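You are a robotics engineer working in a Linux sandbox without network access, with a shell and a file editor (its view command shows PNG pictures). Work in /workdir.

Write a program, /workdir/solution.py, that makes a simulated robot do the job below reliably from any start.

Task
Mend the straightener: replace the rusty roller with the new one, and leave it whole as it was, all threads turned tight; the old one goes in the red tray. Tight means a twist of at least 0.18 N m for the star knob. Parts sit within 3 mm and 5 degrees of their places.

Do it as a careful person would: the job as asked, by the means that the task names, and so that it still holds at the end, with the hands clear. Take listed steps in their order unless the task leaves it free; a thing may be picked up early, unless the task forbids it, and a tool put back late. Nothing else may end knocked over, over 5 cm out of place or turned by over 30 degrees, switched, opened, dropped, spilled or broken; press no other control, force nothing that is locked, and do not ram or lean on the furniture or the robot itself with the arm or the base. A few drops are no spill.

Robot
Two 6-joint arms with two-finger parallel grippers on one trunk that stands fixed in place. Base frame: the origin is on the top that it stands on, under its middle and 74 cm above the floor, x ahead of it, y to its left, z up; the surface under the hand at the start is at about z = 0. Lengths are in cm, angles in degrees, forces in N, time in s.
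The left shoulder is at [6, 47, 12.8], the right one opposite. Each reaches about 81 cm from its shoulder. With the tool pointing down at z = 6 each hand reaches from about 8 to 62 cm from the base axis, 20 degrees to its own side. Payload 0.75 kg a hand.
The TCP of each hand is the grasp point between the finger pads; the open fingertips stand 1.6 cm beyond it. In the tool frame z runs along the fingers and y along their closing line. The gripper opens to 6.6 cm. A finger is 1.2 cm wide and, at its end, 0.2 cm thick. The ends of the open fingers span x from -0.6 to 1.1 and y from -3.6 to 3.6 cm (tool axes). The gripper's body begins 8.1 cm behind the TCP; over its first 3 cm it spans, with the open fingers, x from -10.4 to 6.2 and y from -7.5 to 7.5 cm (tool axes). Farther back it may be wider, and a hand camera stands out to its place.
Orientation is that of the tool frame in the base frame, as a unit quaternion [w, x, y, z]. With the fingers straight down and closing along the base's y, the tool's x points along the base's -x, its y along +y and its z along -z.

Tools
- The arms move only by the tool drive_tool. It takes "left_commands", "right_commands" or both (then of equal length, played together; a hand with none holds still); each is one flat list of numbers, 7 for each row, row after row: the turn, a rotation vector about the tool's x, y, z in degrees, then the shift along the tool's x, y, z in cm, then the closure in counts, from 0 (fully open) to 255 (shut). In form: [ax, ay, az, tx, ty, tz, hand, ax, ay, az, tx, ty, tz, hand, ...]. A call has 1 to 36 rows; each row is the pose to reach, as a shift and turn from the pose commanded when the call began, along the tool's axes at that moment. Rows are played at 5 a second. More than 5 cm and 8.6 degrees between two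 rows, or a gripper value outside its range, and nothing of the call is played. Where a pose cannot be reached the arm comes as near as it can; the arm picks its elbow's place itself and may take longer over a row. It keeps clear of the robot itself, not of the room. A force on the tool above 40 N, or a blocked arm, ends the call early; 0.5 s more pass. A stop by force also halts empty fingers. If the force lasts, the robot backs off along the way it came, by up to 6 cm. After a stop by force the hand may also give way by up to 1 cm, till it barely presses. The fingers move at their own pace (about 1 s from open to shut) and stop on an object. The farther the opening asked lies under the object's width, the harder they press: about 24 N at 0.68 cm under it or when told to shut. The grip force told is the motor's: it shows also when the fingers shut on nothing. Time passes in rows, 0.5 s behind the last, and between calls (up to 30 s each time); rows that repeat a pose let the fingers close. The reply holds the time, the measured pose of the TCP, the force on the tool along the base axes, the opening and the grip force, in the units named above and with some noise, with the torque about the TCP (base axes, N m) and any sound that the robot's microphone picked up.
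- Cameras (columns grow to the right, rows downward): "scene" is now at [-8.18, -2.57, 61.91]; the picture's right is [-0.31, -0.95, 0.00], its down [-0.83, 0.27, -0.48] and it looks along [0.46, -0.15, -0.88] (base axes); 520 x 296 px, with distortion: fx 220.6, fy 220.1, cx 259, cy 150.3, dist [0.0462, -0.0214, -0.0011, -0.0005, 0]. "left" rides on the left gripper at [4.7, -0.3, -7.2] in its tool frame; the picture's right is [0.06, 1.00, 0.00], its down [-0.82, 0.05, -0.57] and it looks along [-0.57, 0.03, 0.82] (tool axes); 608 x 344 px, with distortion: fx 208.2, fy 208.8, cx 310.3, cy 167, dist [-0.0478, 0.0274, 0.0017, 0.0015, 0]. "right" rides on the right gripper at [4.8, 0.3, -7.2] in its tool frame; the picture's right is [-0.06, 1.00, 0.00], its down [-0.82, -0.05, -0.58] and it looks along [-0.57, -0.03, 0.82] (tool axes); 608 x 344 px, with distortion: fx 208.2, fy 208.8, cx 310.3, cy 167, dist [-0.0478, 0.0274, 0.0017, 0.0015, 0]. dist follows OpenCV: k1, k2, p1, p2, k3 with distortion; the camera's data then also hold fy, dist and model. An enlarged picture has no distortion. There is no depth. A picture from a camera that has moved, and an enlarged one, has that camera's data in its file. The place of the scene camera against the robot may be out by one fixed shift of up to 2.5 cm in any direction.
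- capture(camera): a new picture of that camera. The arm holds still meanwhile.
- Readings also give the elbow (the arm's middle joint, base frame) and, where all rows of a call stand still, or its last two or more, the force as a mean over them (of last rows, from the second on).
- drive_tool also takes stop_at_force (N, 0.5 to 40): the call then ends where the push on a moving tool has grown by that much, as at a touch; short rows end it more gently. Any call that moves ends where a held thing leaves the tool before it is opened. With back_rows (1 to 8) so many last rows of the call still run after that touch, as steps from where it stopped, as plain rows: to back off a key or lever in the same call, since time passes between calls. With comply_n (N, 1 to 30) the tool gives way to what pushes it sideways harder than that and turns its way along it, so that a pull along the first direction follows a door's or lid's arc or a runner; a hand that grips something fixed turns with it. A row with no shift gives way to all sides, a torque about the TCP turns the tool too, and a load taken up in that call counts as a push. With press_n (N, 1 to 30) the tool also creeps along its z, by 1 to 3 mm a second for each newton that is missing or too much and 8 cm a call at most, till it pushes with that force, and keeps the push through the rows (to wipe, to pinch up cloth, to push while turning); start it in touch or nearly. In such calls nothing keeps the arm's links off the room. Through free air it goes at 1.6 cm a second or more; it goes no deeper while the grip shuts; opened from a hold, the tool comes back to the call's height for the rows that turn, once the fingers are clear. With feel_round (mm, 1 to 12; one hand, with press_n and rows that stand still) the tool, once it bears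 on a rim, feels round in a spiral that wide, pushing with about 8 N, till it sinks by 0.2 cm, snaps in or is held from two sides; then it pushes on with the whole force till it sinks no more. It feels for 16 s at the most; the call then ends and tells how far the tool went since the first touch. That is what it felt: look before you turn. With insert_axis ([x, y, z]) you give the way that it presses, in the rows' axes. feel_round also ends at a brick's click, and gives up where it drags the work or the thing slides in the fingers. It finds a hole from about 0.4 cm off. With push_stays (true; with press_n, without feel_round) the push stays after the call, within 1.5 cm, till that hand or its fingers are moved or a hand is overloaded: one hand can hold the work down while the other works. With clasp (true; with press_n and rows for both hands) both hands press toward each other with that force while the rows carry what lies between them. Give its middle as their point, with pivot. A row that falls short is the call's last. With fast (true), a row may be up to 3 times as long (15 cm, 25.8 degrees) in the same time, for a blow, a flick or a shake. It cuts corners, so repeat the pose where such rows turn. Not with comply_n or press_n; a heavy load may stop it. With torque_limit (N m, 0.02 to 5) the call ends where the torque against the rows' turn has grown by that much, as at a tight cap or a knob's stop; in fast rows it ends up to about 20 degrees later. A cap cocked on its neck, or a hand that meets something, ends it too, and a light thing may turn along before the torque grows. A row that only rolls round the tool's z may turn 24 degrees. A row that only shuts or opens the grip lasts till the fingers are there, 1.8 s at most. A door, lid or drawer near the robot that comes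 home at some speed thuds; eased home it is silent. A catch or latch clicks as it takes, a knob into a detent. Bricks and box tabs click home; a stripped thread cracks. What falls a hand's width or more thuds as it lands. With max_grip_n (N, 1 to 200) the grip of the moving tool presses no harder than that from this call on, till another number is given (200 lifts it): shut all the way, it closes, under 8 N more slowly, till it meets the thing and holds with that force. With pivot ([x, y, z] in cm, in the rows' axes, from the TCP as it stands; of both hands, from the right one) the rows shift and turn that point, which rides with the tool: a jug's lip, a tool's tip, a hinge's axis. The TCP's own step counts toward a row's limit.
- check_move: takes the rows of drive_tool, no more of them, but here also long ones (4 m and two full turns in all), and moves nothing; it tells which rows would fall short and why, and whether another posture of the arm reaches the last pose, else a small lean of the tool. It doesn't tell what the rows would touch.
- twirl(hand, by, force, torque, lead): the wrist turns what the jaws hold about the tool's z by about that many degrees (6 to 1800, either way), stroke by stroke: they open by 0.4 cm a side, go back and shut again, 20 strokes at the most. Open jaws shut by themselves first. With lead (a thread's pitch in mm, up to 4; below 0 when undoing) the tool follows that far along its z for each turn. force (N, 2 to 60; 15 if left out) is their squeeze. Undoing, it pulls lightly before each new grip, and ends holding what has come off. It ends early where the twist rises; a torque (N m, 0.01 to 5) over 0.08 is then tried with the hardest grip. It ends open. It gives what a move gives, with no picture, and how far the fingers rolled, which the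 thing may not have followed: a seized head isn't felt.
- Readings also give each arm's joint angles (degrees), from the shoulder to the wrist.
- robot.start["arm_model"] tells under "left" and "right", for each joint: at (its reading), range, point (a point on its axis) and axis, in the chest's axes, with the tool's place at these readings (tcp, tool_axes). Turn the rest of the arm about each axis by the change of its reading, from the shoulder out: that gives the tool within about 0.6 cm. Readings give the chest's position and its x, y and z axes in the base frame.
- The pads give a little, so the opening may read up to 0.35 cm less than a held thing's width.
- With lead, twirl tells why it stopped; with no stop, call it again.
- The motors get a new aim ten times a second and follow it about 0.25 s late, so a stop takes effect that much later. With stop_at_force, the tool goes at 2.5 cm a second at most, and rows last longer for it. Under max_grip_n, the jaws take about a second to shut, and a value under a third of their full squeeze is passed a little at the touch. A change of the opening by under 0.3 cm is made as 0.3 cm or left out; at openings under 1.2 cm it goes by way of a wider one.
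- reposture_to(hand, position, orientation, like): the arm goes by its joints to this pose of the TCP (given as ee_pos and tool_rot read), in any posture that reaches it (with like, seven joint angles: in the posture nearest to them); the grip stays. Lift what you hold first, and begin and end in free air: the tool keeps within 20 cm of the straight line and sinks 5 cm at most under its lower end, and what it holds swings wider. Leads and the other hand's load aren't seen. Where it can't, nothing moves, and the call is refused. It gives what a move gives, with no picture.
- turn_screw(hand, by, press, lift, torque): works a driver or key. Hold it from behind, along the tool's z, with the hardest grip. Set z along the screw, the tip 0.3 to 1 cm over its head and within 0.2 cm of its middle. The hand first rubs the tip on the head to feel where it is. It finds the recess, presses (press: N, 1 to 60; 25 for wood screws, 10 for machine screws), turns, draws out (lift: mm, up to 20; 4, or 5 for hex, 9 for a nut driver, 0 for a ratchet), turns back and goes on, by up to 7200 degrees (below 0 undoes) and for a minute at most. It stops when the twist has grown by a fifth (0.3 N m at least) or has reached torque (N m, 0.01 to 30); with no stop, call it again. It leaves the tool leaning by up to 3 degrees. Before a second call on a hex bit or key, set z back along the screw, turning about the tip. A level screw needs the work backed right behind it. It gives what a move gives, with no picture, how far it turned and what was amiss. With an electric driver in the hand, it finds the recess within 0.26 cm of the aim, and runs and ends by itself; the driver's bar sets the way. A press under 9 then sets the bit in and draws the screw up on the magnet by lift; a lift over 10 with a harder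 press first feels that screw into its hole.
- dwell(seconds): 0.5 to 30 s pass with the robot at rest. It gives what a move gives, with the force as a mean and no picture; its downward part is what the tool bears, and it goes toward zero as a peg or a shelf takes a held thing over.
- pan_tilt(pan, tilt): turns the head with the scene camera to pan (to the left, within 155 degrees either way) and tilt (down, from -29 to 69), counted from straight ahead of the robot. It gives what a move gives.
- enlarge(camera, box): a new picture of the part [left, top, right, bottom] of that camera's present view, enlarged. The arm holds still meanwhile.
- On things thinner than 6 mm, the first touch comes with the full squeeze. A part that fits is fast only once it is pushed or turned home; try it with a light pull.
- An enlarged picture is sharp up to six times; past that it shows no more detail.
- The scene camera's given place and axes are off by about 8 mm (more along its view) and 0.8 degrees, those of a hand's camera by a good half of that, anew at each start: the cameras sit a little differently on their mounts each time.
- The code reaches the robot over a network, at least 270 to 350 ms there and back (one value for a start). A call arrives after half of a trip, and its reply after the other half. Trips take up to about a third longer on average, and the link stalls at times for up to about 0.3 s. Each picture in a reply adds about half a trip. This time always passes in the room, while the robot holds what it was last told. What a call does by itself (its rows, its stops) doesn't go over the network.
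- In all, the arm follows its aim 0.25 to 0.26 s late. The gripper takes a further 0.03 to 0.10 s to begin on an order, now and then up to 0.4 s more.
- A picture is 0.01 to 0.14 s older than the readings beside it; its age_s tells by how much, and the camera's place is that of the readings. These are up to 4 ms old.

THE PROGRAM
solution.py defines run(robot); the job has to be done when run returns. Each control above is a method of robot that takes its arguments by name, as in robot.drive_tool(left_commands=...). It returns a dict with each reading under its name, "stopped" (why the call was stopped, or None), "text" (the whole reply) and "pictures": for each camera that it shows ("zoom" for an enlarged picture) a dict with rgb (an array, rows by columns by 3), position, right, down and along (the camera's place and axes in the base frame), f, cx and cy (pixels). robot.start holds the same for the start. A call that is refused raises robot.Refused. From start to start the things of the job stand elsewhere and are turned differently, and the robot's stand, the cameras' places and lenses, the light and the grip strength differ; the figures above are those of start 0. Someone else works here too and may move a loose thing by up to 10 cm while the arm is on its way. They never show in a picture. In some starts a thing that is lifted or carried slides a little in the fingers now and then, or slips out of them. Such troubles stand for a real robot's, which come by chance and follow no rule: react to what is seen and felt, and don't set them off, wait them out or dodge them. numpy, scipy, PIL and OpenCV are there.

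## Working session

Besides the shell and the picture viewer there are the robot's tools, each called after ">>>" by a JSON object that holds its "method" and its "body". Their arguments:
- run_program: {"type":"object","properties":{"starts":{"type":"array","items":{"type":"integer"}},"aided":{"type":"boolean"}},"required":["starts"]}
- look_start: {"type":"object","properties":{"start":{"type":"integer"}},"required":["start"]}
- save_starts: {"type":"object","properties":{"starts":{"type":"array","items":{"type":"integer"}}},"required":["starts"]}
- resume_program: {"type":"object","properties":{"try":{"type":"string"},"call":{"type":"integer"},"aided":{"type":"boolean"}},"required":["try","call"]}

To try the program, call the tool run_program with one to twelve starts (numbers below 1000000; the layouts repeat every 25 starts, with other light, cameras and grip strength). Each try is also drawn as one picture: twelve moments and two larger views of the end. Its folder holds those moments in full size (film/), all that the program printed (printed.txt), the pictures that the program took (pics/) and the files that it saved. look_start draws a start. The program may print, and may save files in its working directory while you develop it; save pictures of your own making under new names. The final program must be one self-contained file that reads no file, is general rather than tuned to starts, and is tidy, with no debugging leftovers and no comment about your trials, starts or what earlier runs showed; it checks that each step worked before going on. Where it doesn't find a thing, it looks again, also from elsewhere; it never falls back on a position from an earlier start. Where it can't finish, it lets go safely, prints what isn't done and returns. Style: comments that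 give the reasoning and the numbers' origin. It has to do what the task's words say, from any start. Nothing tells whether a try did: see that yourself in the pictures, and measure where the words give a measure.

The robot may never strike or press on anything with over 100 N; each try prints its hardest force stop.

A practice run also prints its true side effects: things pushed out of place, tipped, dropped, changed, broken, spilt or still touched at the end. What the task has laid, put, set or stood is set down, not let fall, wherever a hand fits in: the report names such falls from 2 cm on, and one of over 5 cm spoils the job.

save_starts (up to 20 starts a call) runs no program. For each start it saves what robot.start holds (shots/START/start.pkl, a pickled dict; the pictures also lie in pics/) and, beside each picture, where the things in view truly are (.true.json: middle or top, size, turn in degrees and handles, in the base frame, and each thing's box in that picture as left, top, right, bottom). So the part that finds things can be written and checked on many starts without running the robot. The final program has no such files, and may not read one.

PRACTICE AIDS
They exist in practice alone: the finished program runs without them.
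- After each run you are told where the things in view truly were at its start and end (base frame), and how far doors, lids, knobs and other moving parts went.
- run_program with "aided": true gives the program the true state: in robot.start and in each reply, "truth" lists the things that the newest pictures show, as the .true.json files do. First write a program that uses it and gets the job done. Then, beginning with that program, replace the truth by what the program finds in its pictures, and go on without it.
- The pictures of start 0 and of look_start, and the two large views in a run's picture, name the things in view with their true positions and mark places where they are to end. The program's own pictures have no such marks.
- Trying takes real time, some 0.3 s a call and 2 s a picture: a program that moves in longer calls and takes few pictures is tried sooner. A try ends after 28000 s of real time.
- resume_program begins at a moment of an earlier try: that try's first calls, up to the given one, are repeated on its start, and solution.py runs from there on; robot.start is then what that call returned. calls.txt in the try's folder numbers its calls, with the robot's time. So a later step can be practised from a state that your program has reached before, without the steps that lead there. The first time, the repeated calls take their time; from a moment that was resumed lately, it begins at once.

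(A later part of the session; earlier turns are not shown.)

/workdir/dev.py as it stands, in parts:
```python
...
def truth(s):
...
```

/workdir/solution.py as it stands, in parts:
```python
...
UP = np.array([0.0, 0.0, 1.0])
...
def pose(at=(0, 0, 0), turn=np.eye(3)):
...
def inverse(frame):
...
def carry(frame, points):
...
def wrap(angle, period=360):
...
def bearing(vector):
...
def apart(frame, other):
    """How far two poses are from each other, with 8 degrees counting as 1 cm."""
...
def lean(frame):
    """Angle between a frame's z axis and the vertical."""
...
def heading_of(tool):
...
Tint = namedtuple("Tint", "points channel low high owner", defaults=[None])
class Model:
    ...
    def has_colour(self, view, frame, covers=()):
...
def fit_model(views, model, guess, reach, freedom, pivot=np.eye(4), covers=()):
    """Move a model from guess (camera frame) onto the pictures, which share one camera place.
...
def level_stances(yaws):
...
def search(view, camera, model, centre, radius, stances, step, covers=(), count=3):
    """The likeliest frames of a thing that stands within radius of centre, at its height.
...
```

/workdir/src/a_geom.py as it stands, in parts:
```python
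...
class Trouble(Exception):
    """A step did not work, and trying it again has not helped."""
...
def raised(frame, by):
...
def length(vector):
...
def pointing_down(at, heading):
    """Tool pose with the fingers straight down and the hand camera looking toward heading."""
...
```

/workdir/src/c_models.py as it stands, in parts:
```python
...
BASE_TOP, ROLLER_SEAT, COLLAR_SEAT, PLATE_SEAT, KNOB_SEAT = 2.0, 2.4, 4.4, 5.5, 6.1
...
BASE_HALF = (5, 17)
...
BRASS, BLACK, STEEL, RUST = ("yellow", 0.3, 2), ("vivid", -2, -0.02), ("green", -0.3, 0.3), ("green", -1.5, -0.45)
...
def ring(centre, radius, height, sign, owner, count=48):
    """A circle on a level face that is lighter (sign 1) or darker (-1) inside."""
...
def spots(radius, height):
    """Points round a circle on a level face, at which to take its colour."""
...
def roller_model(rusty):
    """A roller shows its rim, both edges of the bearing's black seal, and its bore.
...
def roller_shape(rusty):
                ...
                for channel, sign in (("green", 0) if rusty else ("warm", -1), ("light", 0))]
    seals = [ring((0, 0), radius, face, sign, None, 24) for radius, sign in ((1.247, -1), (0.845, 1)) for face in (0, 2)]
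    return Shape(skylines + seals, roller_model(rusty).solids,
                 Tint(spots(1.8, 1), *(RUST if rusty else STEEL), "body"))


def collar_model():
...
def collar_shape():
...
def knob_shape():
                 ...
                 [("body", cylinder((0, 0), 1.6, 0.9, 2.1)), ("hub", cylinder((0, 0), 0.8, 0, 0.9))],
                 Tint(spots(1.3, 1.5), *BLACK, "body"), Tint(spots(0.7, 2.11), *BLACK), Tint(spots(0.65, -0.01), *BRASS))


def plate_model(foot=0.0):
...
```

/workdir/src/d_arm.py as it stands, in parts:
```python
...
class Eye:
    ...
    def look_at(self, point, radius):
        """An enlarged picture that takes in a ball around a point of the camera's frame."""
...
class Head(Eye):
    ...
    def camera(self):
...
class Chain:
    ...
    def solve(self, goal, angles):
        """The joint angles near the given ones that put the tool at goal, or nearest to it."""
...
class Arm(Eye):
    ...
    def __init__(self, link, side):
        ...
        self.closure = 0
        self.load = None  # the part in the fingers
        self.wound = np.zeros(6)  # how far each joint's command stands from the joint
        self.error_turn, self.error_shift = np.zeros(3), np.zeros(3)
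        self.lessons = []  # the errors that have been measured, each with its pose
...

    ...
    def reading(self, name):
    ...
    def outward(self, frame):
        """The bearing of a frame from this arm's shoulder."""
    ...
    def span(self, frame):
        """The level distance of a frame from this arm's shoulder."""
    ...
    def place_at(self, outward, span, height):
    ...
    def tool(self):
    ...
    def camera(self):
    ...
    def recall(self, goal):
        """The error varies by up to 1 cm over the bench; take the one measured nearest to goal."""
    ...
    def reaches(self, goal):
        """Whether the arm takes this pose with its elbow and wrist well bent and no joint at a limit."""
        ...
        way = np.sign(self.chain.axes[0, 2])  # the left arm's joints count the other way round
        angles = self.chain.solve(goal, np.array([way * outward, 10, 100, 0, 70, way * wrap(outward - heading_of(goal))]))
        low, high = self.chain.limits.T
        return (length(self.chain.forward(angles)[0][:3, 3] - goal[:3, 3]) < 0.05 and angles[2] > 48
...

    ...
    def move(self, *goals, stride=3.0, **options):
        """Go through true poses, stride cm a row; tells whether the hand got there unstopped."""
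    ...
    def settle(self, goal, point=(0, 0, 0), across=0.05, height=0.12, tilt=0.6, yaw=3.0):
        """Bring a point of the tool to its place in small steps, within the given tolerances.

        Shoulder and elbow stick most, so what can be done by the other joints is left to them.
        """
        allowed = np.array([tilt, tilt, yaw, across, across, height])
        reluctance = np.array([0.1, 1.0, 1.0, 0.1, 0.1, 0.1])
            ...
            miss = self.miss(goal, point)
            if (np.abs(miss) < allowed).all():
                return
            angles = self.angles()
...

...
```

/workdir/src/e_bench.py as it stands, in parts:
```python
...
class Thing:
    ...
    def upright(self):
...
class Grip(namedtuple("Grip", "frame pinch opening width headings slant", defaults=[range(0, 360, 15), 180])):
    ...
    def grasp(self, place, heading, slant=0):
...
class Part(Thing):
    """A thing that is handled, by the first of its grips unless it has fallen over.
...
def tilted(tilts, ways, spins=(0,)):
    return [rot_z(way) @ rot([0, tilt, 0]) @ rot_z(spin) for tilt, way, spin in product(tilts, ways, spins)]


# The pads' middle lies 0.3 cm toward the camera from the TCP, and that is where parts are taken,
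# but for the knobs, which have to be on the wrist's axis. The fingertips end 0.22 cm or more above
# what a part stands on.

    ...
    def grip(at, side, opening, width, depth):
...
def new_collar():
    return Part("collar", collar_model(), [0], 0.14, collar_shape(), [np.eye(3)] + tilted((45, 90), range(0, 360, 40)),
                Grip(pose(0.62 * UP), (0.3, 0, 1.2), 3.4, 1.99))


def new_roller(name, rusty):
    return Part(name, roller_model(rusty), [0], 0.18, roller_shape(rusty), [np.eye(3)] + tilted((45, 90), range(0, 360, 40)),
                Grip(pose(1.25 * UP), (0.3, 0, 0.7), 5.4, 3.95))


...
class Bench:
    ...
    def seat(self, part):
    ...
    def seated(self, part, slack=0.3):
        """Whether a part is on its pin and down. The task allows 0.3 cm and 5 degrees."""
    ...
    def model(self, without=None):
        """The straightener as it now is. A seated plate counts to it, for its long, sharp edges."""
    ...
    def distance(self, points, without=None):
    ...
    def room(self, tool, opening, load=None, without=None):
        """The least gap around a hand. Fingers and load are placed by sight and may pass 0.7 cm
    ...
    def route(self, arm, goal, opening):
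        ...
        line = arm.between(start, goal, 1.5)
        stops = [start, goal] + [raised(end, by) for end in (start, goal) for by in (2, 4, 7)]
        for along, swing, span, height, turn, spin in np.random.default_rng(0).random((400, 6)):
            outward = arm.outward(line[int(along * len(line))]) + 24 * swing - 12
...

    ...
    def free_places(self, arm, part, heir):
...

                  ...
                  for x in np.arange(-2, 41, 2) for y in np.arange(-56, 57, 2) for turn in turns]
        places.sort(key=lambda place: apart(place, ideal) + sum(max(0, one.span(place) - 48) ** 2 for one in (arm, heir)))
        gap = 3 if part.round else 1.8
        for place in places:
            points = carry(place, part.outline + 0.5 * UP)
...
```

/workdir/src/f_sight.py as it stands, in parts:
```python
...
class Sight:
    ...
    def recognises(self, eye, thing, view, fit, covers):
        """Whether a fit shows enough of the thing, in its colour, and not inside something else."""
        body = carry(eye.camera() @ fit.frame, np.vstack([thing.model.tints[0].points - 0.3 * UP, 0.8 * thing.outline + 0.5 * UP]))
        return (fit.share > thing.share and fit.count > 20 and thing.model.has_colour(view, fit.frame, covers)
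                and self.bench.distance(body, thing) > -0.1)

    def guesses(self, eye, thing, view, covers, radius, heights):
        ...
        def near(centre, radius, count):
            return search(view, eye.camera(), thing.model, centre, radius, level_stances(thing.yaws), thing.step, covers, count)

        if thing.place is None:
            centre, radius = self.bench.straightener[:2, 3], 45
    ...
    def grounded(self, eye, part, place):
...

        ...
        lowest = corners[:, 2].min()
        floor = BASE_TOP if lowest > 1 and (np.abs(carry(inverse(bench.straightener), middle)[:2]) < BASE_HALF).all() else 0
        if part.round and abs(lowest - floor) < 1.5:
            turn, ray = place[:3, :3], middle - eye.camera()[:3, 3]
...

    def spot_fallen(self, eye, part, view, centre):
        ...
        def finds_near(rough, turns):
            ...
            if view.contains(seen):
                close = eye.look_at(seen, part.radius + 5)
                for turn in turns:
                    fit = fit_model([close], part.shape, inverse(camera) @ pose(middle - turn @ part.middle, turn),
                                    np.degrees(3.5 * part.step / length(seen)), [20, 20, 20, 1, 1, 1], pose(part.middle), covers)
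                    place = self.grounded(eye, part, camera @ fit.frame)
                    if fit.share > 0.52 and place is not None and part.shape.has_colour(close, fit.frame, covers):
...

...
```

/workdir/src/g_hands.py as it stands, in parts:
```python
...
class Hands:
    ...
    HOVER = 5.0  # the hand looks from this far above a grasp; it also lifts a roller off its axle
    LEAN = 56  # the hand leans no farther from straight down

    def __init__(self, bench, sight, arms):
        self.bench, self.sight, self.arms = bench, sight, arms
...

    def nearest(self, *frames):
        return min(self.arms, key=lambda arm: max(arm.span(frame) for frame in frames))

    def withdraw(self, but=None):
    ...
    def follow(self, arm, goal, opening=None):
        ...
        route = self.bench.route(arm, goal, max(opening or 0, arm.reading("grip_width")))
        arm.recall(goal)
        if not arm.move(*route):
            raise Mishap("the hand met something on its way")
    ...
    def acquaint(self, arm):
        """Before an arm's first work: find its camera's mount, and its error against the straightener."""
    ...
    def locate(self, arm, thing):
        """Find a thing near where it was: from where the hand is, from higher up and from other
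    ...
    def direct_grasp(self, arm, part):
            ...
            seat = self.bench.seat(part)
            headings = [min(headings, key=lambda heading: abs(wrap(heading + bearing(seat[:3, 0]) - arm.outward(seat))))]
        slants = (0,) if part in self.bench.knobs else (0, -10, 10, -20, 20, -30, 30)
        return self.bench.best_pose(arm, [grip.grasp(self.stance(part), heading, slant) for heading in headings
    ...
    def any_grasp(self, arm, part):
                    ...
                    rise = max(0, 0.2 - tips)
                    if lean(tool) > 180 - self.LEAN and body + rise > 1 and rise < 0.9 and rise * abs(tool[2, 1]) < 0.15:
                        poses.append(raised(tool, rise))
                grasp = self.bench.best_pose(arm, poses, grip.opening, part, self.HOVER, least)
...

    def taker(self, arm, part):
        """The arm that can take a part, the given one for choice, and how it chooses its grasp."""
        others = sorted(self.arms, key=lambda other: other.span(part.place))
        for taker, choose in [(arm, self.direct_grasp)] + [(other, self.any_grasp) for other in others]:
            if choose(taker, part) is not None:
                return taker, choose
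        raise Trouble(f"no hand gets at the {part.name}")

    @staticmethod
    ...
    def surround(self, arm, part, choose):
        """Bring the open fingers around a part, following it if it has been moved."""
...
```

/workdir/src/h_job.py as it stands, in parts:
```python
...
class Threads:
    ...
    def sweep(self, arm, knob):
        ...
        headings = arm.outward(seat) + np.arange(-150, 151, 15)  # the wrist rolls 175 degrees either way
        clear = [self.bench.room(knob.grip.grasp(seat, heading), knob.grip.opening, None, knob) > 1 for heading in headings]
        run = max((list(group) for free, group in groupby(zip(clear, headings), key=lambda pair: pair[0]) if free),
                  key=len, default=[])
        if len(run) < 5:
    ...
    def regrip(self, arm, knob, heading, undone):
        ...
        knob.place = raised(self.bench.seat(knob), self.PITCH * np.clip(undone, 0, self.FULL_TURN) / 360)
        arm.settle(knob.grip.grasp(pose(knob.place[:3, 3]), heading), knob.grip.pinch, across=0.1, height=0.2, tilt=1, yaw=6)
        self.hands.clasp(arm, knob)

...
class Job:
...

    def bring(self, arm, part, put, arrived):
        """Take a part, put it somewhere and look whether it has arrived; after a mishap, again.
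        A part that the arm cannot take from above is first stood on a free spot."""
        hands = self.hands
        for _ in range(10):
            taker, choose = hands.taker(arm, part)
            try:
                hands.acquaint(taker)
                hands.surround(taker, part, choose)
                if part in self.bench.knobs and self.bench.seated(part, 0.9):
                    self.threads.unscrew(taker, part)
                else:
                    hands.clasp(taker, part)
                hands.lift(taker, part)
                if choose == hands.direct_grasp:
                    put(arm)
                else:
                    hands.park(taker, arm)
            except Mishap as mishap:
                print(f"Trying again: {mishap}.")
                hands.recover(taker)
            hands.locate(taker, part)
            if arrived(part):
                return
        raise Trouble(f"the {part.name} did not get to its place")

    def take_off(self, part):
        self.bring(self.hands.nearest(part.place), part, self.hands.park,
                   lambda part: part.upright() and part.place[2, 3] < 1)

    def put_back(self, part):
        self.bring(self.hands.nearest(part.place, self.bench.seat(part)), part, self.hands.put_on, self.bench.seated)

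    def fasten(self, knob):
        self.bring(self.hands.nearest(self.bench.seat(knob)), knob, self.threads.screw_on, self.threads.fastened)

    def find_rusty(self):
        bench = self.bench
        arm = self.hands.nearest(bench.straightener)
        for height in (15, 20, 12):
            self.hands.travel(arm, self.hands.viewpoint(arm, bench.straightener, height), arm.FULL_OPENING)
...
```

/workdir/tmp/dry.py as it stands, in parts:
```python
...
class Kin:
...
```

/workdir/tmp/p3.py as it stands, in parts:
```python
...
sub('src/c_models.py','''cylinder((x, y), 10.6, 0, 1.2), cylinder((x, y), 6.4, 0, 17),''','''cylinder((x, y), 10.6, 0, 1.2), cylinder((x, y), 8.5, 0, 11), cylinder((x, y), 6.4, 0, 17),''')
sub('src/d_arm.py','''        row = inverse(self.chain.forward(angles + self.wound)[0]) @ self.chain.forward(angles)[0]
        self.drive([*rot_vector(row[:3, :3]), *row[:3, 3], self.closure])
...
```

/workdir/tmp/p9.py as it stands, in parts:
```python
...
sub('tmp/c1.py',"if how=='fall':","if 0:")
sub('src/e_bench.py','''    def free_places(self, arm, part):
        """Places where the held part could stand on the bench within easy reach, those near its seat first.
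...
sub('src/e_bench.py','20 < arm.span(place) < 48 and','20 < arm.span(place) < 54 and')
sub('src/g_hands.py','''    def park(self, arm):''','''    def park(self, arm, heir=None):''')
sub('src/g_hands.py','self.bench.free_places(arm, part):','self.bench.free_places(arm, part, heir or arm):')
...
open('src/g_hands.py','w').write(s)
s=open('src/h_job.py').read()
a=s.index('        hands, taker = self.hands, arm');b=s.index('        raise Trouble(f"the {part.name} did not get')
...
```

```bash
cd /workdir && export OMP_NUM_THREADS=1 OPENBLAS_NUM_THREADS=1 && mkdir -p old/v17 && cp src/* old/v17/ && cat dev.py | head -40 && cat > tmp/r1.py <<'E'
exec(open('/workdir/tmp/dry.py').read().split("if __name__")[0])
R=Kin(1);job=Job(R)
a=job.arms[0]
for z in (2.5,8,14,19):
    print(z,[max(s for s in np.arange(30,75,.5) if a.reaches(pointing_down(a.place_at(o,s,z),o))) for o in (0,45,80)])
for n in range(25):
    t=truth(n)
    print(n,'M',t['bridge plate']['centre'][:2],'tray',t['red tray']['top'][:2],'new',t['new roller']['centre'][:2],'leaf',t.get('leaflet',{}).get('centre'),t.get('leaflet',{}).get('yaw'))
E
python3 tmp/r1.py
```

```text
import sys,pickle,json,glob,os
sys.path.insert(0,'/workdir')
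for _f in sorted(glob.glob('/workdir/src/[a-j]_*.py')): exec(compile(open(_f).read(),_f,'exec'))
np.set_printoptions(precision=2,suppress=True,linewidth=170)
def save(f,im): cv2.imwrite(f,np.ascontiguousarray(im[...,::-1]))
def shot(s): return pickle.load(open(f'/workdir/shots/{s}/start.pkl','rb'))
def truth(s):
    d={}
    for x in json.load(open(f'/workdir/shots/{s}/pics/000_scene.true.json'))['things']: d.setdefault(x['name'],x)
    return d
def rd_tool(o,h):
    q=o[h+'_tool_rot'];return pose(o[h+'_ee_pos'],Rotation.from_quat([*q[1:],q[0]]).as_matrix())
def overlay(v,model,frame,covers=(),sc=1,im=None,shade=False):
    if im is None: im=cv2.resize(v.rgb,None,fx=sc,fy=sc,interpolation=cv2.INTER_CUBIC)
    if shade:
        yy,xx=np.mgrid[0:v.size[1]:6,0:v.size[0]:6];u=np.c_[xx.ravel(),yy.ravel()].astype(float);X=rays(v,u)*30
        for m,f in covers:
            for a in u[m.hides(f,X)]: cv2.circle(im,(int(a[0]*sc),int(a[1]*sc)),0,(0,128,255),-1)
    for pts,ac,hits,found in [match_edges(v,model,frame,max(2.5,np.radians(.2)*v.focal[0]),covers)]:
        u=v.project(carry(frame,pts));e=np.abs(((u-hits)*ac).sum(1))
        for a,o,ee in zip(u,found,e): cv2.circle(im,tuple(np.round((a+.5)*sc-.5).astype(int).tolist()),1 if sc>1 or v.focal[0]>400 else 0,(0,255,0) if o and ee<1 else (255,0,0),-1)
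    return im
def rays(v,u):
    K=np.array([[v.focal[0],0,v.centre[0]],[0,v.focal[1],v.centre[1]],[0,0,1]])
    n=cv2.undistortPoints(np.asarray(u,float).reshape(-1,1,2),K,v.dist).reshape(-1,2);return np.c_[n,np.ones(len(n))]
def rect(v,C,z,x0,x1,y0,y1,ppc=50,grid=1):
    ys=y1-np.arange(int(round((y1-y0)*ppc)))/ppc;xs=x1-np.arange(int(round((x1-x0)*ppc)))/ppc
    Y,X=np.meshgrid(ys,xs);im=v.sample(v.rgb,v.project(carry(C,np.stack([X,Y,0*X+z],-1))))
    if grid:
        o=im.copy()
        for x in np.arange(np.ceil(x0),x1,grid): r=int(round((x1-x)*ppc));cv2.line(o,(0,r),(im.shape[1],r),(0,255,255),1);cv2.putText(im,f'{x:g}',(0,r-2),0,.35,(255,0,255))
        for y in np.arange(np.ceil(y0),y1,grid): c=int(round((y1-y)*ppc));cv2.line(o,(c,0),(c,im.shape[0]),(0,255,255),1);cv2.putText(im,f'{y:g}',(c+2,10),0,.35,(255,0,255))
        im=cv2.addWeighted(im,.75,o,.25,0)
    return im
def tile(ims,cols):
    h=max(i.shape[0] for i in ims);w=max(i.shape[1] for i in ims);W=np.zeros((h*((len(ims)+cols-1)//cols),w*cols,3),np.uint8)
    for k,i in enumerate(ims): W[(k//cols)*h:(k//cols)*h+i.shape[0],(k%cols)*w:(k%cols)*w+i.shape[1]]=i
    return W
def pic(path):
    d=json.load(open(path[:-4]+'.json'));d['rgb']=cv2.imread(path)[...,::-1].copy();return View(d)
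2.5 [np.float64(56.5), np.float64(56.5), np.float64(56.5)]
8 [np.float64(55.0), np.float64(55.0), np.float64(55.0)]
14 [np.float64(53.0), np.float64(53.0), np.float64(53.0)]
19 [np.float64(51.0), np.float64(51.0), np.float64(51.0)]
0 M [14.1, -10.0] tray [15.0, 21.0] new [3.5, -20.9] leaf [34.7, -0.2, 13.3] -98.0
1 M [14.1, -10.0] tray [15.0, 21.0] new [3.6, -21.9] leaf [38.1, -4.4, 13.3] -101.0
2 M [14.1, -10.0] tray [15.0, 21.0] new [-2.6, -31.9] leaf [38.8, -9.7, 13.3] -79.0
3 M [14.1, -10.0] tray [15.0, 21.0] new [5.7, -31.6] leaf [40.3, -1.1, 13.3] -98.0
4 M [14.1, -10.0] tray [15.0, 21.0] new [2.5, -22.4] leaf [43.1, -3.2, 13.3] -90.0
5 M [14.1, -10.0] tray [15.0, 21.0] new [8.4, -34.4] leaf [42.6, -0.7, 13.3] -92.0
6 M [14.1, -10.0] tray [15.0, 21.0] new [22.4, -11.7] leaf [42.1, -13.7, 13.3] -74.0
7 M [14.1, -10.0] tray [15.0, 21.0] new [3.1, -25.6] leaf [35.2, 1.0, 13.3] -93.0
8 M [14.1, -10.0] tray [15.0, 21.0] new [2.4, -16.1] leaf [41.2, -20.1, 13.3] -78.0
9 M [14.1, -10.0] tray [15.0, 21.0] new [0.7, -18.7] leaf [38.8, -6.1, 13.3] -84.0
10 M [14.1, -10.0] tray [15.0, 21.0] new [12.1, -32.1] leaf [41.0, -7.5, 13.3] -103.0
11 M [14.1, -10.0] tray [15.0, 21.0] new [24.7, -27.8] leaf [40.7, -14.2, 13.3] -85.0
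12 M [14.1, -5.0] tray [15.0, 26.0] new [22.7, -5.8] leaf [41.6, -8.1, 13.3] -100.0
13 M [14.1, -5.0] tray [15.0, 26.0] new [1.0, -14.9] leaf [39.2, -4.8, 13.3] -93.0
14 M [14.1, -10.0] tray [15.0, 21.0] new [-1.4, -13.8] leaf None None
15 M [14.1, -10.0] tray [15.0, 21.0] new [23.4, -24.3] leaf None None
16 M [14.1, -10.0] tray [15.0, 21.0] new [1.8, -12.2] leaf None None
17 M [14.1, -10.0] tray [15.0, 21.0] new [21.6, -28.4] leaf [35.4, -1.4, 13.3] -90.0
18 M [14.1, -10.0] tray [15.0, 21.0] new [25.3, -19.1] leaf [43.2, -18.4, 13.3] -81.0
19 M [14.1, -10.0] tray [15.0, 21.0] new [1.3, -24.2] leaf [38.8, -5.3, 13.3] -96.0
20 M [14.1, -5.0] tray [15.0, 26.0] new [1.3, -11.2] leaf [36.0, -7.7, 13.3] -95.0
21 M [14.1, -10.0] tray [15.0, 21.0] new [-3.9, -35.2] leaf [37.5, 0.7, 13.3] -104.0
22 M [14.1, -5.0] tray [15.0, 26.0] new [22.9, -8.8] leaf [37.4, -1.4, 13.3] -91.0
23 M [14.1, -10.0] tray [15.0, 21.0] new [1.0, -22.5] leaf [42.9, -10.9, 13.3] -103.0
24 M [14.1, -5.0] tray [15.0, 26.0] new [26.2, -11.0] leaf [43.9, -10.4, 13.3] -81.0
```

```bash
cd /workdir && cat tmp/ed.py && cat > tmp/p1.py <<'E'
exec(open('/workdir/tmp/ed.py').read())
sub('src/g_hands.py','''    def taker(self, arm, part):
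        """The arm that can take a part, the given one for choice, and how it chooses its grasp."""
        others = sorted(self.arms, key=lambda other: other.span(part.place))
        for taker, choose in [(arm, self.direct_grasp)] + [(other, self.any_grasp) for other in others]:
            if choose(taker, part) is not None:
                return taker, choose
        raise Trouble(f"no hand gets at the {part.name}")
''','''    def taker(self, part, target):
        """The arm that is to take a part, and how it chooses its grasp: for choice an arm that
        takes it from above and also reaches its target."""
        arms = sorted(self.arms, key=lambda arm: max(arm.span(part.place), arm.span(target)))
        able = [arm for arm in arms if arm.span(target) < self.REACH or arm is self.nearest(target)]
        for arm, choose in [*product(able, [self.direct_grasp]), *product(arms, [self.any_grasp])]:
            if choose(arm, part) is not None:
                return arm, choose
        raise Trouble(f"no hand gets at the {part.name}")
''')
sub('src/g_hands.py','''    LEAN = 56  # the hand leans no farther from straight down
''','''    LEAN = 56  # the hand leans no farther from straight down
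    REACH = 52  # this far from its shoulder a hand still points straight down over the straightener
''')
sub('src/g_hands.py','''    def nearest(self, *frames):
        return min(self.arms, key=lambda arm: max(arm.span(frame) for frame in frames))
''','''    def nearest(self, frame):
        return min(self.arms, key=lambda arm: arm.span(frame))
''')
sub('src/g_hands.py','''        arm.recall(goal)
        if not arm.move(*route):''','''        arm.trail = [arm.tool(), *route]
        arm.recall(goal)
        if not arm.move(*route):''')
sub('src/d_arm.py','''        self.load = None  # the part in the fingers
''','''        self.load = None  # the part in the fingers
        self.trail = []  # the way by which the hand has come
''')
sub('src/e_bench.py','''        stops = [start, goal] + [raised(end, by) for end in (start, goal) for by in (2, 4, 7)]
''','''        stops = [start, goal, *arm.trail] + [raised(end, by) for end in (start, goal) for by in (2, 4, 7)]
''')
sub('src/d_arm.py','''        Shoulder and elbow stick most, so what can be done by the other joints is left to them.
''','''        Shoulder and elbow stick most, so what can be done by the other joints is left to them.
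        At 25 N, well above the joints' friction, the hand bears on something and goes no farther.
''')
sub('src/d_arm.py','''            if (np.abs(miss) < allowed).all():
''','''            if (np.abs(miss) < allowed).all() or length(self.reading("contact_force")) > 25:
''')
sub('src/h_job.py','''    def bring(self, arm, part, put, arrived):
        """Take a part, put it somewhere and look whether it has arrived; after a mishap, again.
        A part that the arm cannot take from above is first stood on a free spot."""
        hands = self.hands
        for _ in range(10):
            taker, choose = hands.taker(arm, part)
            try:
                hands.acquaint(taker)
                hands.surround(taker, part, choose)
                if part in self.bench.knobs and self.bench.seated(part, 0.9):
                    self.threads.unscrew(taker, part)
                else:
                    hands.clasp(taker, part)
                hands.lift(taker, part)
                if choose == hands.direct_grasp:
                    put(arm)
                else:
                    hands.park(taker, arm)
            except Mishap as mishap:
                print(f"Trying again: {mishap}.")
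                hands.recover(taker)
            hands.locate(taker, part)
            if arrived(part):
                return
        raise Trouble(f"the {part.name} did not get to its place")

    def take_off(self, part):
        self.bring(self.hands.nearest(part.place), part, self.hands.park,
                   lambda part: part.upright() and part.place[2, 3] < 1)

    def put_back(self, part):
        self.bring(self.hands.nearest(part.place, self.bench.seat(part)), part, self.hands.put_on, self.bench.seated)

    def fasten(self, knob):
        self.bring(self.hands.nearest(self.bench.seat(knob)), knob, self.threads.screw_on, self.threads.fastened)
''','''    def bring(self, part, target, put, arrived):
        """Take a part, put it somewhere near target and look whether it has arrived; after a mishap,
        again. A part that cannot go there with a grasp from above is first stood on a free spot."""
        hands = self.hands
        for _ in range(10):
            arm, choose = hands.taker(part, target)
            try:
                hands.acquaint(arm)
                hands.surround(arm, part, choose)
                if part in self.bench.knobs and self.bench.seated(part, 0.9):
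                    self.threads.unscrew(arm, part)
                else:
                    hands.clasp(arm, part)
                hands.lift(arm, part)
                if choose == hands.direct_grasp:
                    put(arm)
                else:
                    hands.park(arm, hands.nearest(target))
            except Mishap as mishap:
                print(f"Trying again: {mishap}.")
                hands.recover(arm)
            hands.locate(arm, part)
            if arrived(part):
                return
        raise Trouble(f"the {part.name} did not get to its place")

    def take_off(self, part):
        self.bring(part, self.bench.seat(part), self.hands.park, lambda part: part.upright() and part.place[2, 3] < 1)

    def put_back(self, part):
        self.bring(part, self.bench.seat(part), self.hands.put_on, self.bench.seated)

    def fasten(self, knob):
        self.bring(knob, self.bench.seat(knob), self.threads.screw_on, self.threads.fastened)
''')
sub('src/h_job.py','''        bench = self.bench
        self.bring(self.hands.nearest(bench.rusty.place, bench.tray.place), bench.rusty, self.hands.put_in_tray, bench.in_tray)
''','''        self.bring(self.bench.rusty, self.bench.tray.place, self.hands.put_in_tray, self.bench.in_tray)
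''')
E
python3 tmp/p1.py && export OMP_NUM_THREADS=1 OPENBLAS_NUM_THREADS=1 && (python3 tmp/dry.py 0 1 2 3 4 5 6 7 8 9 10 11 12 > tmp/dryA.txt 2>&1 &  python3 tmp/dry.py 13 14 15 16 17 18 19 20 21 22 23 24 > tmp/dryB.txt 2>&1; wait); cat tmp/dryA.txt tmp/dryB.txt | cut -c1-330
```

```text
def sub(f,a,b):
    f='/workdir/'+f;s=open(f).read();assert s.count(a)==1,(f,a,s.count(a));open(f,'w').write(s.replace(a,b))
Still running in the background as job /tmp/bash_jobs.1000/717ed65b8536 (pid 7515).
```

```bash
cd /workdir && awk 'length>120{print FILENAME":"FNR": "length}' src/*.py; python3 -m pyflakes --version; cat src/[a-z]_*.py > tmp/all.py; python3 - <<'E'
import ast,re,collections
s=open('/workdir/tmp/all.py').read();t=ast.parse(s)
names=collections.Counter(re.findall(r'[A-Za-z_]\w*',s))
for n in ast.walk(t):
    if isinstance(n,(ast.FunctionDef,ast.ClassDef)) and names[n.name]<2: print('unused',n.name)
    if isinstance(n,ast.Name) and isinstance(n.ctx,ast.Store) and names[n.id]<2: print('unused var',n.id)
    if isinstance(n,ast.Attribute) and isinstance(n.ctx,ast.Store) and names[n.attr]<2: print('unused attr',n.attr)
    if isinstance(n,ast.alias) and names[n.asname or n.name]<2: print('unused import',n.name)
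    if isinstance(n,ast.FunctionDef):
        body=ast.unparse(n)
        for a in n.args.args:
            if a.arg!='self' and len(re.findall(r'\b'+a.arg+r'\b',body))<2: print('unused arg',n.name,a.arg)
E
```

```text
src/c_models.py:68: 121
src/c_models.py:103: 121
src/d_arm.py:178: 122
src/e_bench.py:83: 125
src/e_bench.py:217: 122
src/f_sight.py:66: 131
src/f_sight.py:74: 128
src/f_sight.py:112: 124
src/f_sight.py:135: 129
src/g_hands.py:118: 121
src/g_hands.py:136: 121
src/h_job.py:19: 124
src/h_job.py:35: 125
unused arg hides skip
unused arg marks frame
python3.13: No module named pyflakes
```

```bash
cd /workdir && cat tmp/dryA.txt tmp/dryB.txt | sed 's/np.float64//g; s/array//g' | cut -c1-420
```

```text
0 393s cpu61 ((2.91), 'find the rusty roller', ([ 25. , -33.9,  10.2])) | bridg@[ 14. -10.] h90 s0 colla@[ 12. -10.] h75 s0 rusty@[ 12. -10.] h-90 s10 new r@[  4. -21.] h150 s0 colla@[  2. -14.] h60 s0 bridg@[ 28. -38.] h90 s0 first@[ 20. -32.] h90 s0 sweep300 secon@[ 4. 14.] h-165 s0 sweep300
1 397s cpu58 ((2.88), 'put back the bridge plate', ([ 26.1, -36.7,   8.6])) | bridg@[ 14. -10.] h90 s0 colla@[ 12. -10.] h75 s0 rusty@[ 12. -10.] h-90 s10 new r@[  4. -22.] h165 s0 colla@[  4. -14.] h15 s0 bridg@[ 28. -42.] h90 s0 first@[ 20. -32.] h75 s0 sweep300 secon@[24.  4.] h-165 s0 sweep300
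2 389s cpu36 ((2.67), 'put on the new roller', ([ -2.8, -31.6,   6.9])) | bridg@[ 14. -10.] h90 s0 colla@[ 12. -10.] h75 s0 rusty@[ 12. -10.] h-90 s10 new r@[ -3. -32.] h120 s0 colla@[  4. -14.] h15 s0 bridg@[ 26. -40.] h90 s0 first@[ 24. -22.] h165 s0 sweep300 secon@[ 4. 14.] h-165 s0 sweep300
3 394s cpu54 ((1.93), 'put on the new roller', ([  5.7, -31.2,   5.2])) | bridg@[ 14. -10.] h90 s0 colla@[ 12. -10.] h75 s0 rusty@[ 12. -10.] h-90 s10 new r@[  6. -32.] h90 s10 colla@[  4. -14.] h15 s0 bridg@[ 30. -38.] h90 s0 first@[ 24. -26.] h165 s0 sweep300 secon@[24.  4.] h-165 s0 sweep300
4 391s cpu41 ((3.24), 'put back the bridge plate', ([ 33.7, -28.6,  14. ])) | bridg@[ 14. -10.] h90 s0 colla@[ 12. -10.] h75 s0 rusty@[ 12. -10.] h-90 s10 new r@[  2. -22.] h90 s0 colla@[  4. -14.] h15 s0 bridg@[ 28. -36.] h90 s0 first@[ 24. -22.] h165 s0 sweep300 secon@[24.  4.] h-165 s0 sweep300
5 393s cpu39 ((0.6), 'put on the new roller', ([  8.4, -33.9,   3.3])) | bridg@[ 14. -10.] h90 s0 colla@[ 12. -10.] h75 s0 rusty@[ 12. -10.] h-90 s10 new r@[  8. -34.] h90 s20 colla@[  4. -14.] h15 s0 bridg@[ 28. -38.] h90 s0 first@[ 24. -22.] h165 s0 sweep300 secon@[24.  4.] h-165 s0 sweep300
6 401s cpu43 ((2.84), 'take off the first knob', ([27.2, 14.7,  8.1])) | bridg@[ 14. -10.] h90 s0 colla@[ 12. -10.] h75 s0 rusty@[ 12. -10.] h-90 s10 new r@[ 22. -12.] h180 s0 colla@[  4. -14.] h15 s0 bridg@[ 28. -36.] h90 s0 first@[ 24. -22.] h165 s0 sweep300 secon@[26. 12.] h165 s0 sweep300
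7 400s cpu73 ((2.63), 'take off the first knob', ([ 26.7, -29.6,  18.5])) | bridg@[ 14. -10.] h90 s0 colla@[ 12. -10.] h75 s0 rusty@[ 12. -10.] h-90 s10 new r@[  3. -26.] h150 s0 colla@[  4. -14.] h15 s0 bridg@[ 32. -36.] h90 s0 first@[ 24. -28.] h-165 s0 sweep300 secon@[ 4. 14.] h-165 s0 sweep300
8 402s cpu46 ((2.85), 'put back the collar', ([ 23.7, -11.9,   2. ])) | bridg@[ 14. -10.] h90 s0 colla@[ 12. -10.] h75 s0 rusty@[ 12. -10.] h-90 s10 new r@[  2. -16.] h135 s0 colla@[ 24. -12.] h165 s0 bridg@[ 26. -40.] h90 s0 first@[ 24. -22.] h165 s0 sweep300 secon@[24.  4.] h-165 s0 sweep300
9 396s cpu46 ((2.97), 'put back the collar', ([ 23.7, -11.9,   2. ])) | bridg@[ 14. -10.] h90 s0 colla@[ 12. -10.] h75 s0 rusty@[ 12. -10.] h-90 s10 new r@[  1. -19.] h105 s0 colla@[ 24. -12.] h165 s0 bridg@[ 26. -40.] h90 s0 first@[ 24. -22.] h165 s0 sweep300 secon@[ 4. 14.] h-165 s0 sweep300
10 385s cpu53 ((1.69), 'put on the new roller', ([ 12.4, -32. ,   3.5])) | bridg@[ 14. -10.] h90 s0 colla@[ 12. -10.] h75 s0 rusty@[ 12. -10.] h-90 s10 new r@[ 12. -32.] h30 s0 colla@[  4. -14.] h15 s0 bridg@[ 26. -44.] h90 s0 first@[ 20. -32.] h75 s0 sweep300 secon@[24.  4.] h-165 s0 sweep300
11 399s cpu47 ((2.85), 'put on the new roller', ([ 33.1, -41.2,  18.1])) | bridg@[ 14. -10.] h90 s0 colla@[ 12. -10.] h75 s0 rusty@[ 12. -10.] h-90 s10 new r@[ 25. -28.] h135 s0 colla@[  4. -14.] h15 s0 bridg@[ 26. -46.] h90 s0 first@[ 24. -18.] h-165 s0 sweep300 secon@[24.  2.] h-180 s0 sweep300
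12 387s cpu45 ((2.76), 'take off the second knob', ([ 30.5, -28. ,  23.5])) | bridg@[14. -5.] h90 s0 colla@[12. -5.] h75 s0 rusty@[12. -5.] h-90 s0 new r@[23. -6.] h180 s0 colla@[ 14. -28.] h75 s0 bridg@[  2. -22.] h115 s0 first@[ 24. -18.] h165 s0 sweep300 secon@[24.  8.] h-165 s0 sweep300
13 391s cpu44 ((2.39), 'take off the second knob', ([32.9,  9. , 23.1])) | bridg@[14. -5.] h90 s0 colla@[12. -5.] h75 s0 rusty@[12. -5.] h-90 s0 new r@[  1. -15.] h60 s0 colla@[24. -4.] h165 s0 bridg@[ 26. -38.] h115 s0 first@[ 16. -28.] h60 s0 sweep300 secon@[24.  8.] h-165 s0 sweep300
14 391s cpu36 ((3.2), 'put on the new roller', ([ -1.1, -14.1,   4.7])) | bridg@[ 14. -10.] h90 s0 colla@[ 12. -10.] h75 s0 rusty@[ 12. -10.] h-90 s10 new r@[ -1. -14.] h180 s0 colla@[  4. -18.] h15 s0 bridg@[ 26. -40.] h90 s0 first@[ 24. -22.] h165 s0 sweep300 secon@[24.  4.] h-165 s0 sweep300
15 395s cpu46 ((3.16), 'put on the new roller', ([ 23.1, -24.3,   1.9])) | bridg@[ 14. -10.] h90 s0 colla@[ 12. -10.] h75 s0 rusty@[ 12. -10.] h-90 s10 new r@[ 23. -24.] h180 s0 colla@[  4. -14.] h15 s0 bridg@[ 30. -36.] h90 s0 first@[ 20. -32.] h75 s0 sweep300 secon@[24.  4.] h-165 s0 sweep300
16 391s cpu54 ((2.54), 'take off the second knob', ([31.9, 27.7, 20.9])) | bridg@[ 14. -10.] h90 s0 colla@[ 12. -10.] h75 s0 rusty@[ 12. -10.] h-90 s10 new r@[  2. -12.] h60 s10 colla@[  4. -20.] h150 s0 bridg@[ 28. -40.] h90 s0 first@[ 20. -32.] h75 s0 sweep300 secon@[ 4. 14.] h-165 s0 sweep300
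17 404s cpu60 ((2.88), 'put on the new roller', ([ 21.3, -28.3,   1.9])) | bridg@[ 14. -10.] h90 s0 colla@[ 12. -10.] h75 s0 rusty@[ 12. -10.] h-90 s10 new r@[ 22. -28.] h150 s0 colla@[  4. -14.] h15 s0 bridg@[ 28. -40.] h90 s0 first@[  4. -22.] h15 s0 sweep300 secon@[ 4. 14.] h-165 s0 sweep300
18 390s cpu41 ((2.86), 'screw on the first knob', ([ 24. , -28. ,   2.4])) | bridg@[ 14. -10.] h90 s0 colla@[ 12. -10.] h75 s0 rusty@[ 12. -10.] h-90 s10 new r@[ 25. -19.] h60 s0 colla@[  4. -14.] h15 s0 bridg@[ 28. -42.] h90 s0 first@[ 24. -28.] h15 s0 sweep300 secon@[24.  4.] h-165 s0 sweep300
19 393s cpu55 ((2.91), 'put back the bridge plate', ([ 26.5, -32.1,  12.1])) | bridg@[ 14. -10.] h90 s0 colla@[ 12. -10.] h75 s0 rusty@[ 12. -10.] h-90 s10 new r@[  1. -24.] h105 s0 colla@[  4. -14.] h15 s0 bridg@[ 28. -42.] h90 s0 first@[ 20. -32.] h75 s0 sweep300 secon@[24.  4.] h-165 s0 sweep300
20 386s cpu115 ((2.4), 'take off the second knob', ([32. ,  4.9, 23.4])) | bridg@[14. -5.] h90 s0 colla@[12. -5.] h75 s0 rusty@[12. -5.] h-90 s0 new r@[  1. -11.] h60 s10 colla@[  4. -18.] h150 s0 bridg@[ 26. -44.] h90 s0 first@[ 16. -28.] h60 s0 sweep300 secon@[ 4. 14.] h-60 s0 sweep300
21 389s cpu57 ((1.37), 'put on the new roller', ([12.1, -9.5,  4.2])) | bridg@[ 14. -10.] h90 s0 colla@[ 12. -10.] h75 s0 rusty@[ 12. -10.] h-90 s10 new r@[ -4. -35.] h105 s20 colla@[  4. -14.] h15 s0 bridg@[ 28. -36.] h90 s0 first@[ 20. -32.] h75 s0 sweep300 secon@[24.  8.] h-150 s0 sweep300
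22 378s cpu79 ((2.01), 'take off the second knob', ([32.4,  9.1, 24. ])) | bridg@[14. -5.] h90 s0 colla@[12. -5.] h75 s0 rusty@[12. -5.] h-90 s0 new r@[23. -9.] h180 s0 colla@[ 22. -28.] h-15 s0 bridg@[  2. -22.] h115 s0 first@[ 16. -28.] h60 s0 sweep300 secon@[ 4. 14.] h-60 s0 sweep300
23 388s cpu45 ((2.92), 'put back the bridge plate', ([ 25.4, -33.9,   8.6])) | bridg@[ 14. -10.] h90 s0 colla@[ 12. -10.] h75 s0 rusty@[ 12. -10.] h-90 s10 new r@[  1. -22.] h105 s0 colla@[  4. -14.] h15 s0 bridg@[ 26. -42.] h115 s0 first@[ 24. -22.] h165 s0 sweep300 secon@[24.  4.] h-165 s0 sweep300
24 385s cpu44 ((2.8), 'take off the second knob', ([33.1,  8.1, 23.1])) | bridg@[14. -5.] h90 s0 colla@[12. -5.] h75 s0 rusty@[12. -5.] h-90 s0 new r@[ 26. -11.] h60 s0 colla@[24. -2.] h165 s0 bridg@[  2. -22.] h115 s0 first@[ 24. -20.] h165 s0 sweep300 secon@[24.  8.] h-165 s0 sweep300
```

```bash
cd /workdir && cat > tmp/p2.py <<'E'
exec(open('/workdir/tmp/ed.py').read())
sub('src/c_models.py','''    seals = [ring((0, 0), radius, face, sign, None, 24) for radius, sign in ((1.247, -1), (0.845, 1)) for face in (0, 2)]
''','''    seals = [ring((0, 0), radius, face, sign, None, 24)
             for radius, sign in ((1.247, -1), (0.845, 1)) for face in (0, 2)]
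''')
sub('src/c_models.py','''                 Tint(spots(1.3, 1.5), *BLACK, "body"), Tint(spots(0.7, 2.11), *BLACK), Tint(spots(0.65, -0.01), *BRASS))
''','''                 Tint(spots(1.3, 1.5), *BLACK, "body"), Tint(spots(0.7, 2.11), *BLACK),
                 Tint(spots(0.65, -0.01), *BRASS))
''')
sub('src/d_arm.py','''        angles = self.chain.solve(goal, np.array([way * outward, 10, 100, 0, 70, way * wrap(outward - heading_of(goal))]))
''','''        usual = np.array([way * outward, 10, 100, 0, 70, way * wrap(outward - heading_of(goal))])
        angles = self.chain.solve(goal, usual)
''')
sub('src/e_bench.py','''    return Part("collar", collar_model(), [0], 0.14, collar_shape(), [np.eye(3)] + tilted((45, 90), range(0, 360, 40)),
''','''    return Part("collar", collar_model(), [0], 0.14, collar_shape(), RING_TURNS,
''')
sub('src/e_bench.py','''    return Part(name, roller_model(rusty), [0], 0.18, roller_shape(rusty), [np.eye(3)] + tilted((45, 90), range(0, 360, 40)),
''','''    return Part(name, roller_model(rusty), [0], 0.18, roller_shape(rusty), RING_TURNS,
''')
sub('src/e_bench.py','''for tilt, way, spin in product(tilts, ways, spins)]

''','''for tilt, way, spin in product(tilts, ways, spins)]


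RING_TURNS = [np.eye(3)] + tilted((45, 90), range(0, 360, 40))  # flat, leaning on something, or on its rim

''')
sub('src/e_bench.py','''        places.sort(key=lambda place: apart(place, ideal) + sum(max(0, one.span(place) - 48) ** 2 for one in (arm, heir)))
''','''        places.sort(key=lambda place: apart(place, ideal)
                    + sum(max(0, one.span(place) - 48) ** 2 for one in (arm, heir)))
''')
sub('src/f_sight.py','''        body = carry(eye.camera() @ fit.frame, np.vstack([thing.model.tints[0].points - 0.3 * UP, 0.8 * thing.outline + 0.5 * UP]))
        return (fit.share > thing.share and fit.count > 20 and thing.model.has_colour(view, fit.frame, covers)
                and self.bench.distance(body, thing) > -0.1)
''','''        body = np.vstack([thing.model.tints[0].points - 0.3 * UP, 0.8 * thing.outline + 0.5 * UP])
        return (fit.share > thing.share and fit.count > 20 and thing.model.has_colour(view, fit.frame, covers)
                and self.bench.distance(carry(eye.camera() @ fit.frame, body), thing) > -0.1)
''')
sub('src/f_sight.py','''            return search(view, eye.camera(), thing.model, centre, radius, level_stances(thing.yaws), thing.step, covers, count)
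''','''            return search(view, eye.camera(), thing.model, centre, radius, level_stances(thing.yaws),
                          thing.step, covers, count)
''')
sub('src/f_sight.py','''        floor = BASE_TOP if lowest > 1 and (np.abs(carry(inverse(bench.straightener), middle)[:2]) < BASE_HALF).all() else 0
''','''        over_base = (np.abs(carry(inverse(bench.straightener), middle)[:2]) < BASE_HALF).all()
        floor = BASE_TOP if lowest > 1 and over_base else 0
''')
sub('src/f_sight.py','''                close = eye.look_at(seen, part.radius + 5)
                for turn in turns:
                    fit = fit_model([close], part.shape, inverse(camera) @ pose(middle - turn @ part.middle, turn),
                                    np.degrees(3.5 * part.step / length(seen)), [20, 20, 20, 1, 1, 1], pose(part.middle), covers)
''','''                close, reach = eye.look_at(seen, part.radius + 5), np.degrees(3.5 * part.step / length(seen))
                for turn in turns:
                    fit = fit_model([close], part.shape, inverse(camera) @ pose(middle - turn @ part.middle, turn),
                                    reach, [20, 20, 20, 1, 1, 1], pose(part.middle), covers)
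''')
sub('src/g_hands.py','''            headings = [min(headings, key=lambda heading: abs(wrap(heading + bearing(seat[:3, 0]) - arm.outward(seat))))]
''','''            outward = arm.outward(seat) - bearing(seat[:3, 0])
            headings = [min(headings, key=lambda heading: abs(wrap(heading - outward)))]
''')
sub('src/g_hands.py','''                    if lean(tool) > 180 - self.LEAN and body + rise > 1 and rise < 0.9 and rise * abs(tool[2, 1]) < 0.15:
''','''                    if (lean(tool) > 180 - self.LEAN and body + rise > 1
                            and rise < 0.9 and rise * abs(tool[2, 1]) < 0.15):
''')
sub('src/h_job.py','''        clear = [self.bench.room(knob.grip.grasp(seat, heading), knob.grip.opening, None, knob) > 1 for heading in headings]
''','''        clear = [self.bench.room(knob.grip.grasp(seat, heading), knob.grip.opening, None, knob) > 1
                 for heading in headings]
''')
sub('src/h_job.py','''        arm.settle(knob.grip.grasp(pose(knob.place[:3, 3]), heading), knob.grip.pinch, across=0.1, height=0.2, tilt=1, yaw=6)
''','''        grasp = knob.grip.grasp(pose(knob.place[:3, 3]), heading)
        arm.settle(grasp, knob.grip.pinch, across=0.1, height=0.2, tilt=1, yaw=6)
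''')
E
python3 tmp/p2.py && awk 'length>120{print FILENAME":"FNR": "length}' src/*.py; ./build.sh && wc solution.py && grep -n -B4 -A4 '^# ------' solution.py | head -90; cp solution.py old/final_A.py
```

```text
 1939 11754 96922 solution.py
29-class Trouble(Exception):
30-    """A step did not work, and trying it again has not helped."""
31-
32-
33:# ---------------------------------------------------------------- geometry
34-# Poses are 4 x 4 matrices; lengths are in cm and angles in degrees.
35-
36-UP = np.array([0.0, 0.0, 1.0])
37-
--
119-def heading_of(tool):
120-    return bearing(tool[:3, 1]) - 90
121-
122-
123:# ---------------------------------------------------------------- pictures and edge fitting
124-# Every thing is found by laying a model of its edges on the picture and moving the model
125-# until its edges lie on the picture's.
126-
127-class View:
--
415-            break
416-    return hits
417-
418-
419:# ---------------------------------------------------------------- the things
420-# All sizes were measured in enlarged pictures. The straightener's frame lies on the bench under
421-# its middle, with x toward the row of two rollers and the studs; a loose thing's frame lies in the
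422-# middle of its underside.
423-
--
653-                yield (*(np.broadcast_to(v, points.shape) * (1, side, 1) for v in (points, way, outward)),
654-                       "light", -1)
655-
656-
657:# ---------------------------------------------------------------- cameras and arms
658-
659-class Link:
660-    """Passes calls to the robot and keeps the newest readings."""
661-
--
973-        return self.drive([value for k in range(1, count + 1)
974-                           for value in (0, 0, -angle * k / count, 0, 0, -rise * k / count, self.closure)], **options)
975-
976-
977:# ---------------------------------------------------------------- the bench
978-
979-class Thing:
980-    """Something that stands loose. place is its frame; yaws are the turns at which it looks
981-    different; step is the cell size for searching it, and share how much of its outline must fit."""
--
1201-            if 20 < arm.span(place) < 54 and points[:, 0].min() > -5 and self.distance(points) > gap:
1202-                yield place
1203-
1204-
1205:# ---------------------------------------------------------------- finding things
1206-
1207-Find = namedtuple("Find", "fit place whole")
1208-
1209-
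--
1396-        bench.rusty.place, bench.collar.place = bench.seat(bench.rusty), bench.seat(bench.collar)
1397-        return True
1398-
1399-
1400:# ---------------------------------------------------------------- handling parts
1401-
1402-class Hands:
1403-    """Takes parts up and puts them down, one arm at a time while the other rests."""
1404-
--
1697-        if arm.load:
1698-            self.park(arm)
1699-
1700-
1701:# ---------------------------------------------------------------- the knobs' threads
1702-
1703-class Threads:
1704-    """Turns the knobs in strokes of the wrist, letting go to turn back."""
1705-
--
1810-    def fastened(self, knob):
1811-        return knob in self.tight and self.bench.seated(knob)
1812-
1813-
1814:# ---------------------------------------------------------------- the job
1815-
1816-class Job:
1817-    def __init__(self, robot):
1818-        link = Link(robot)
```

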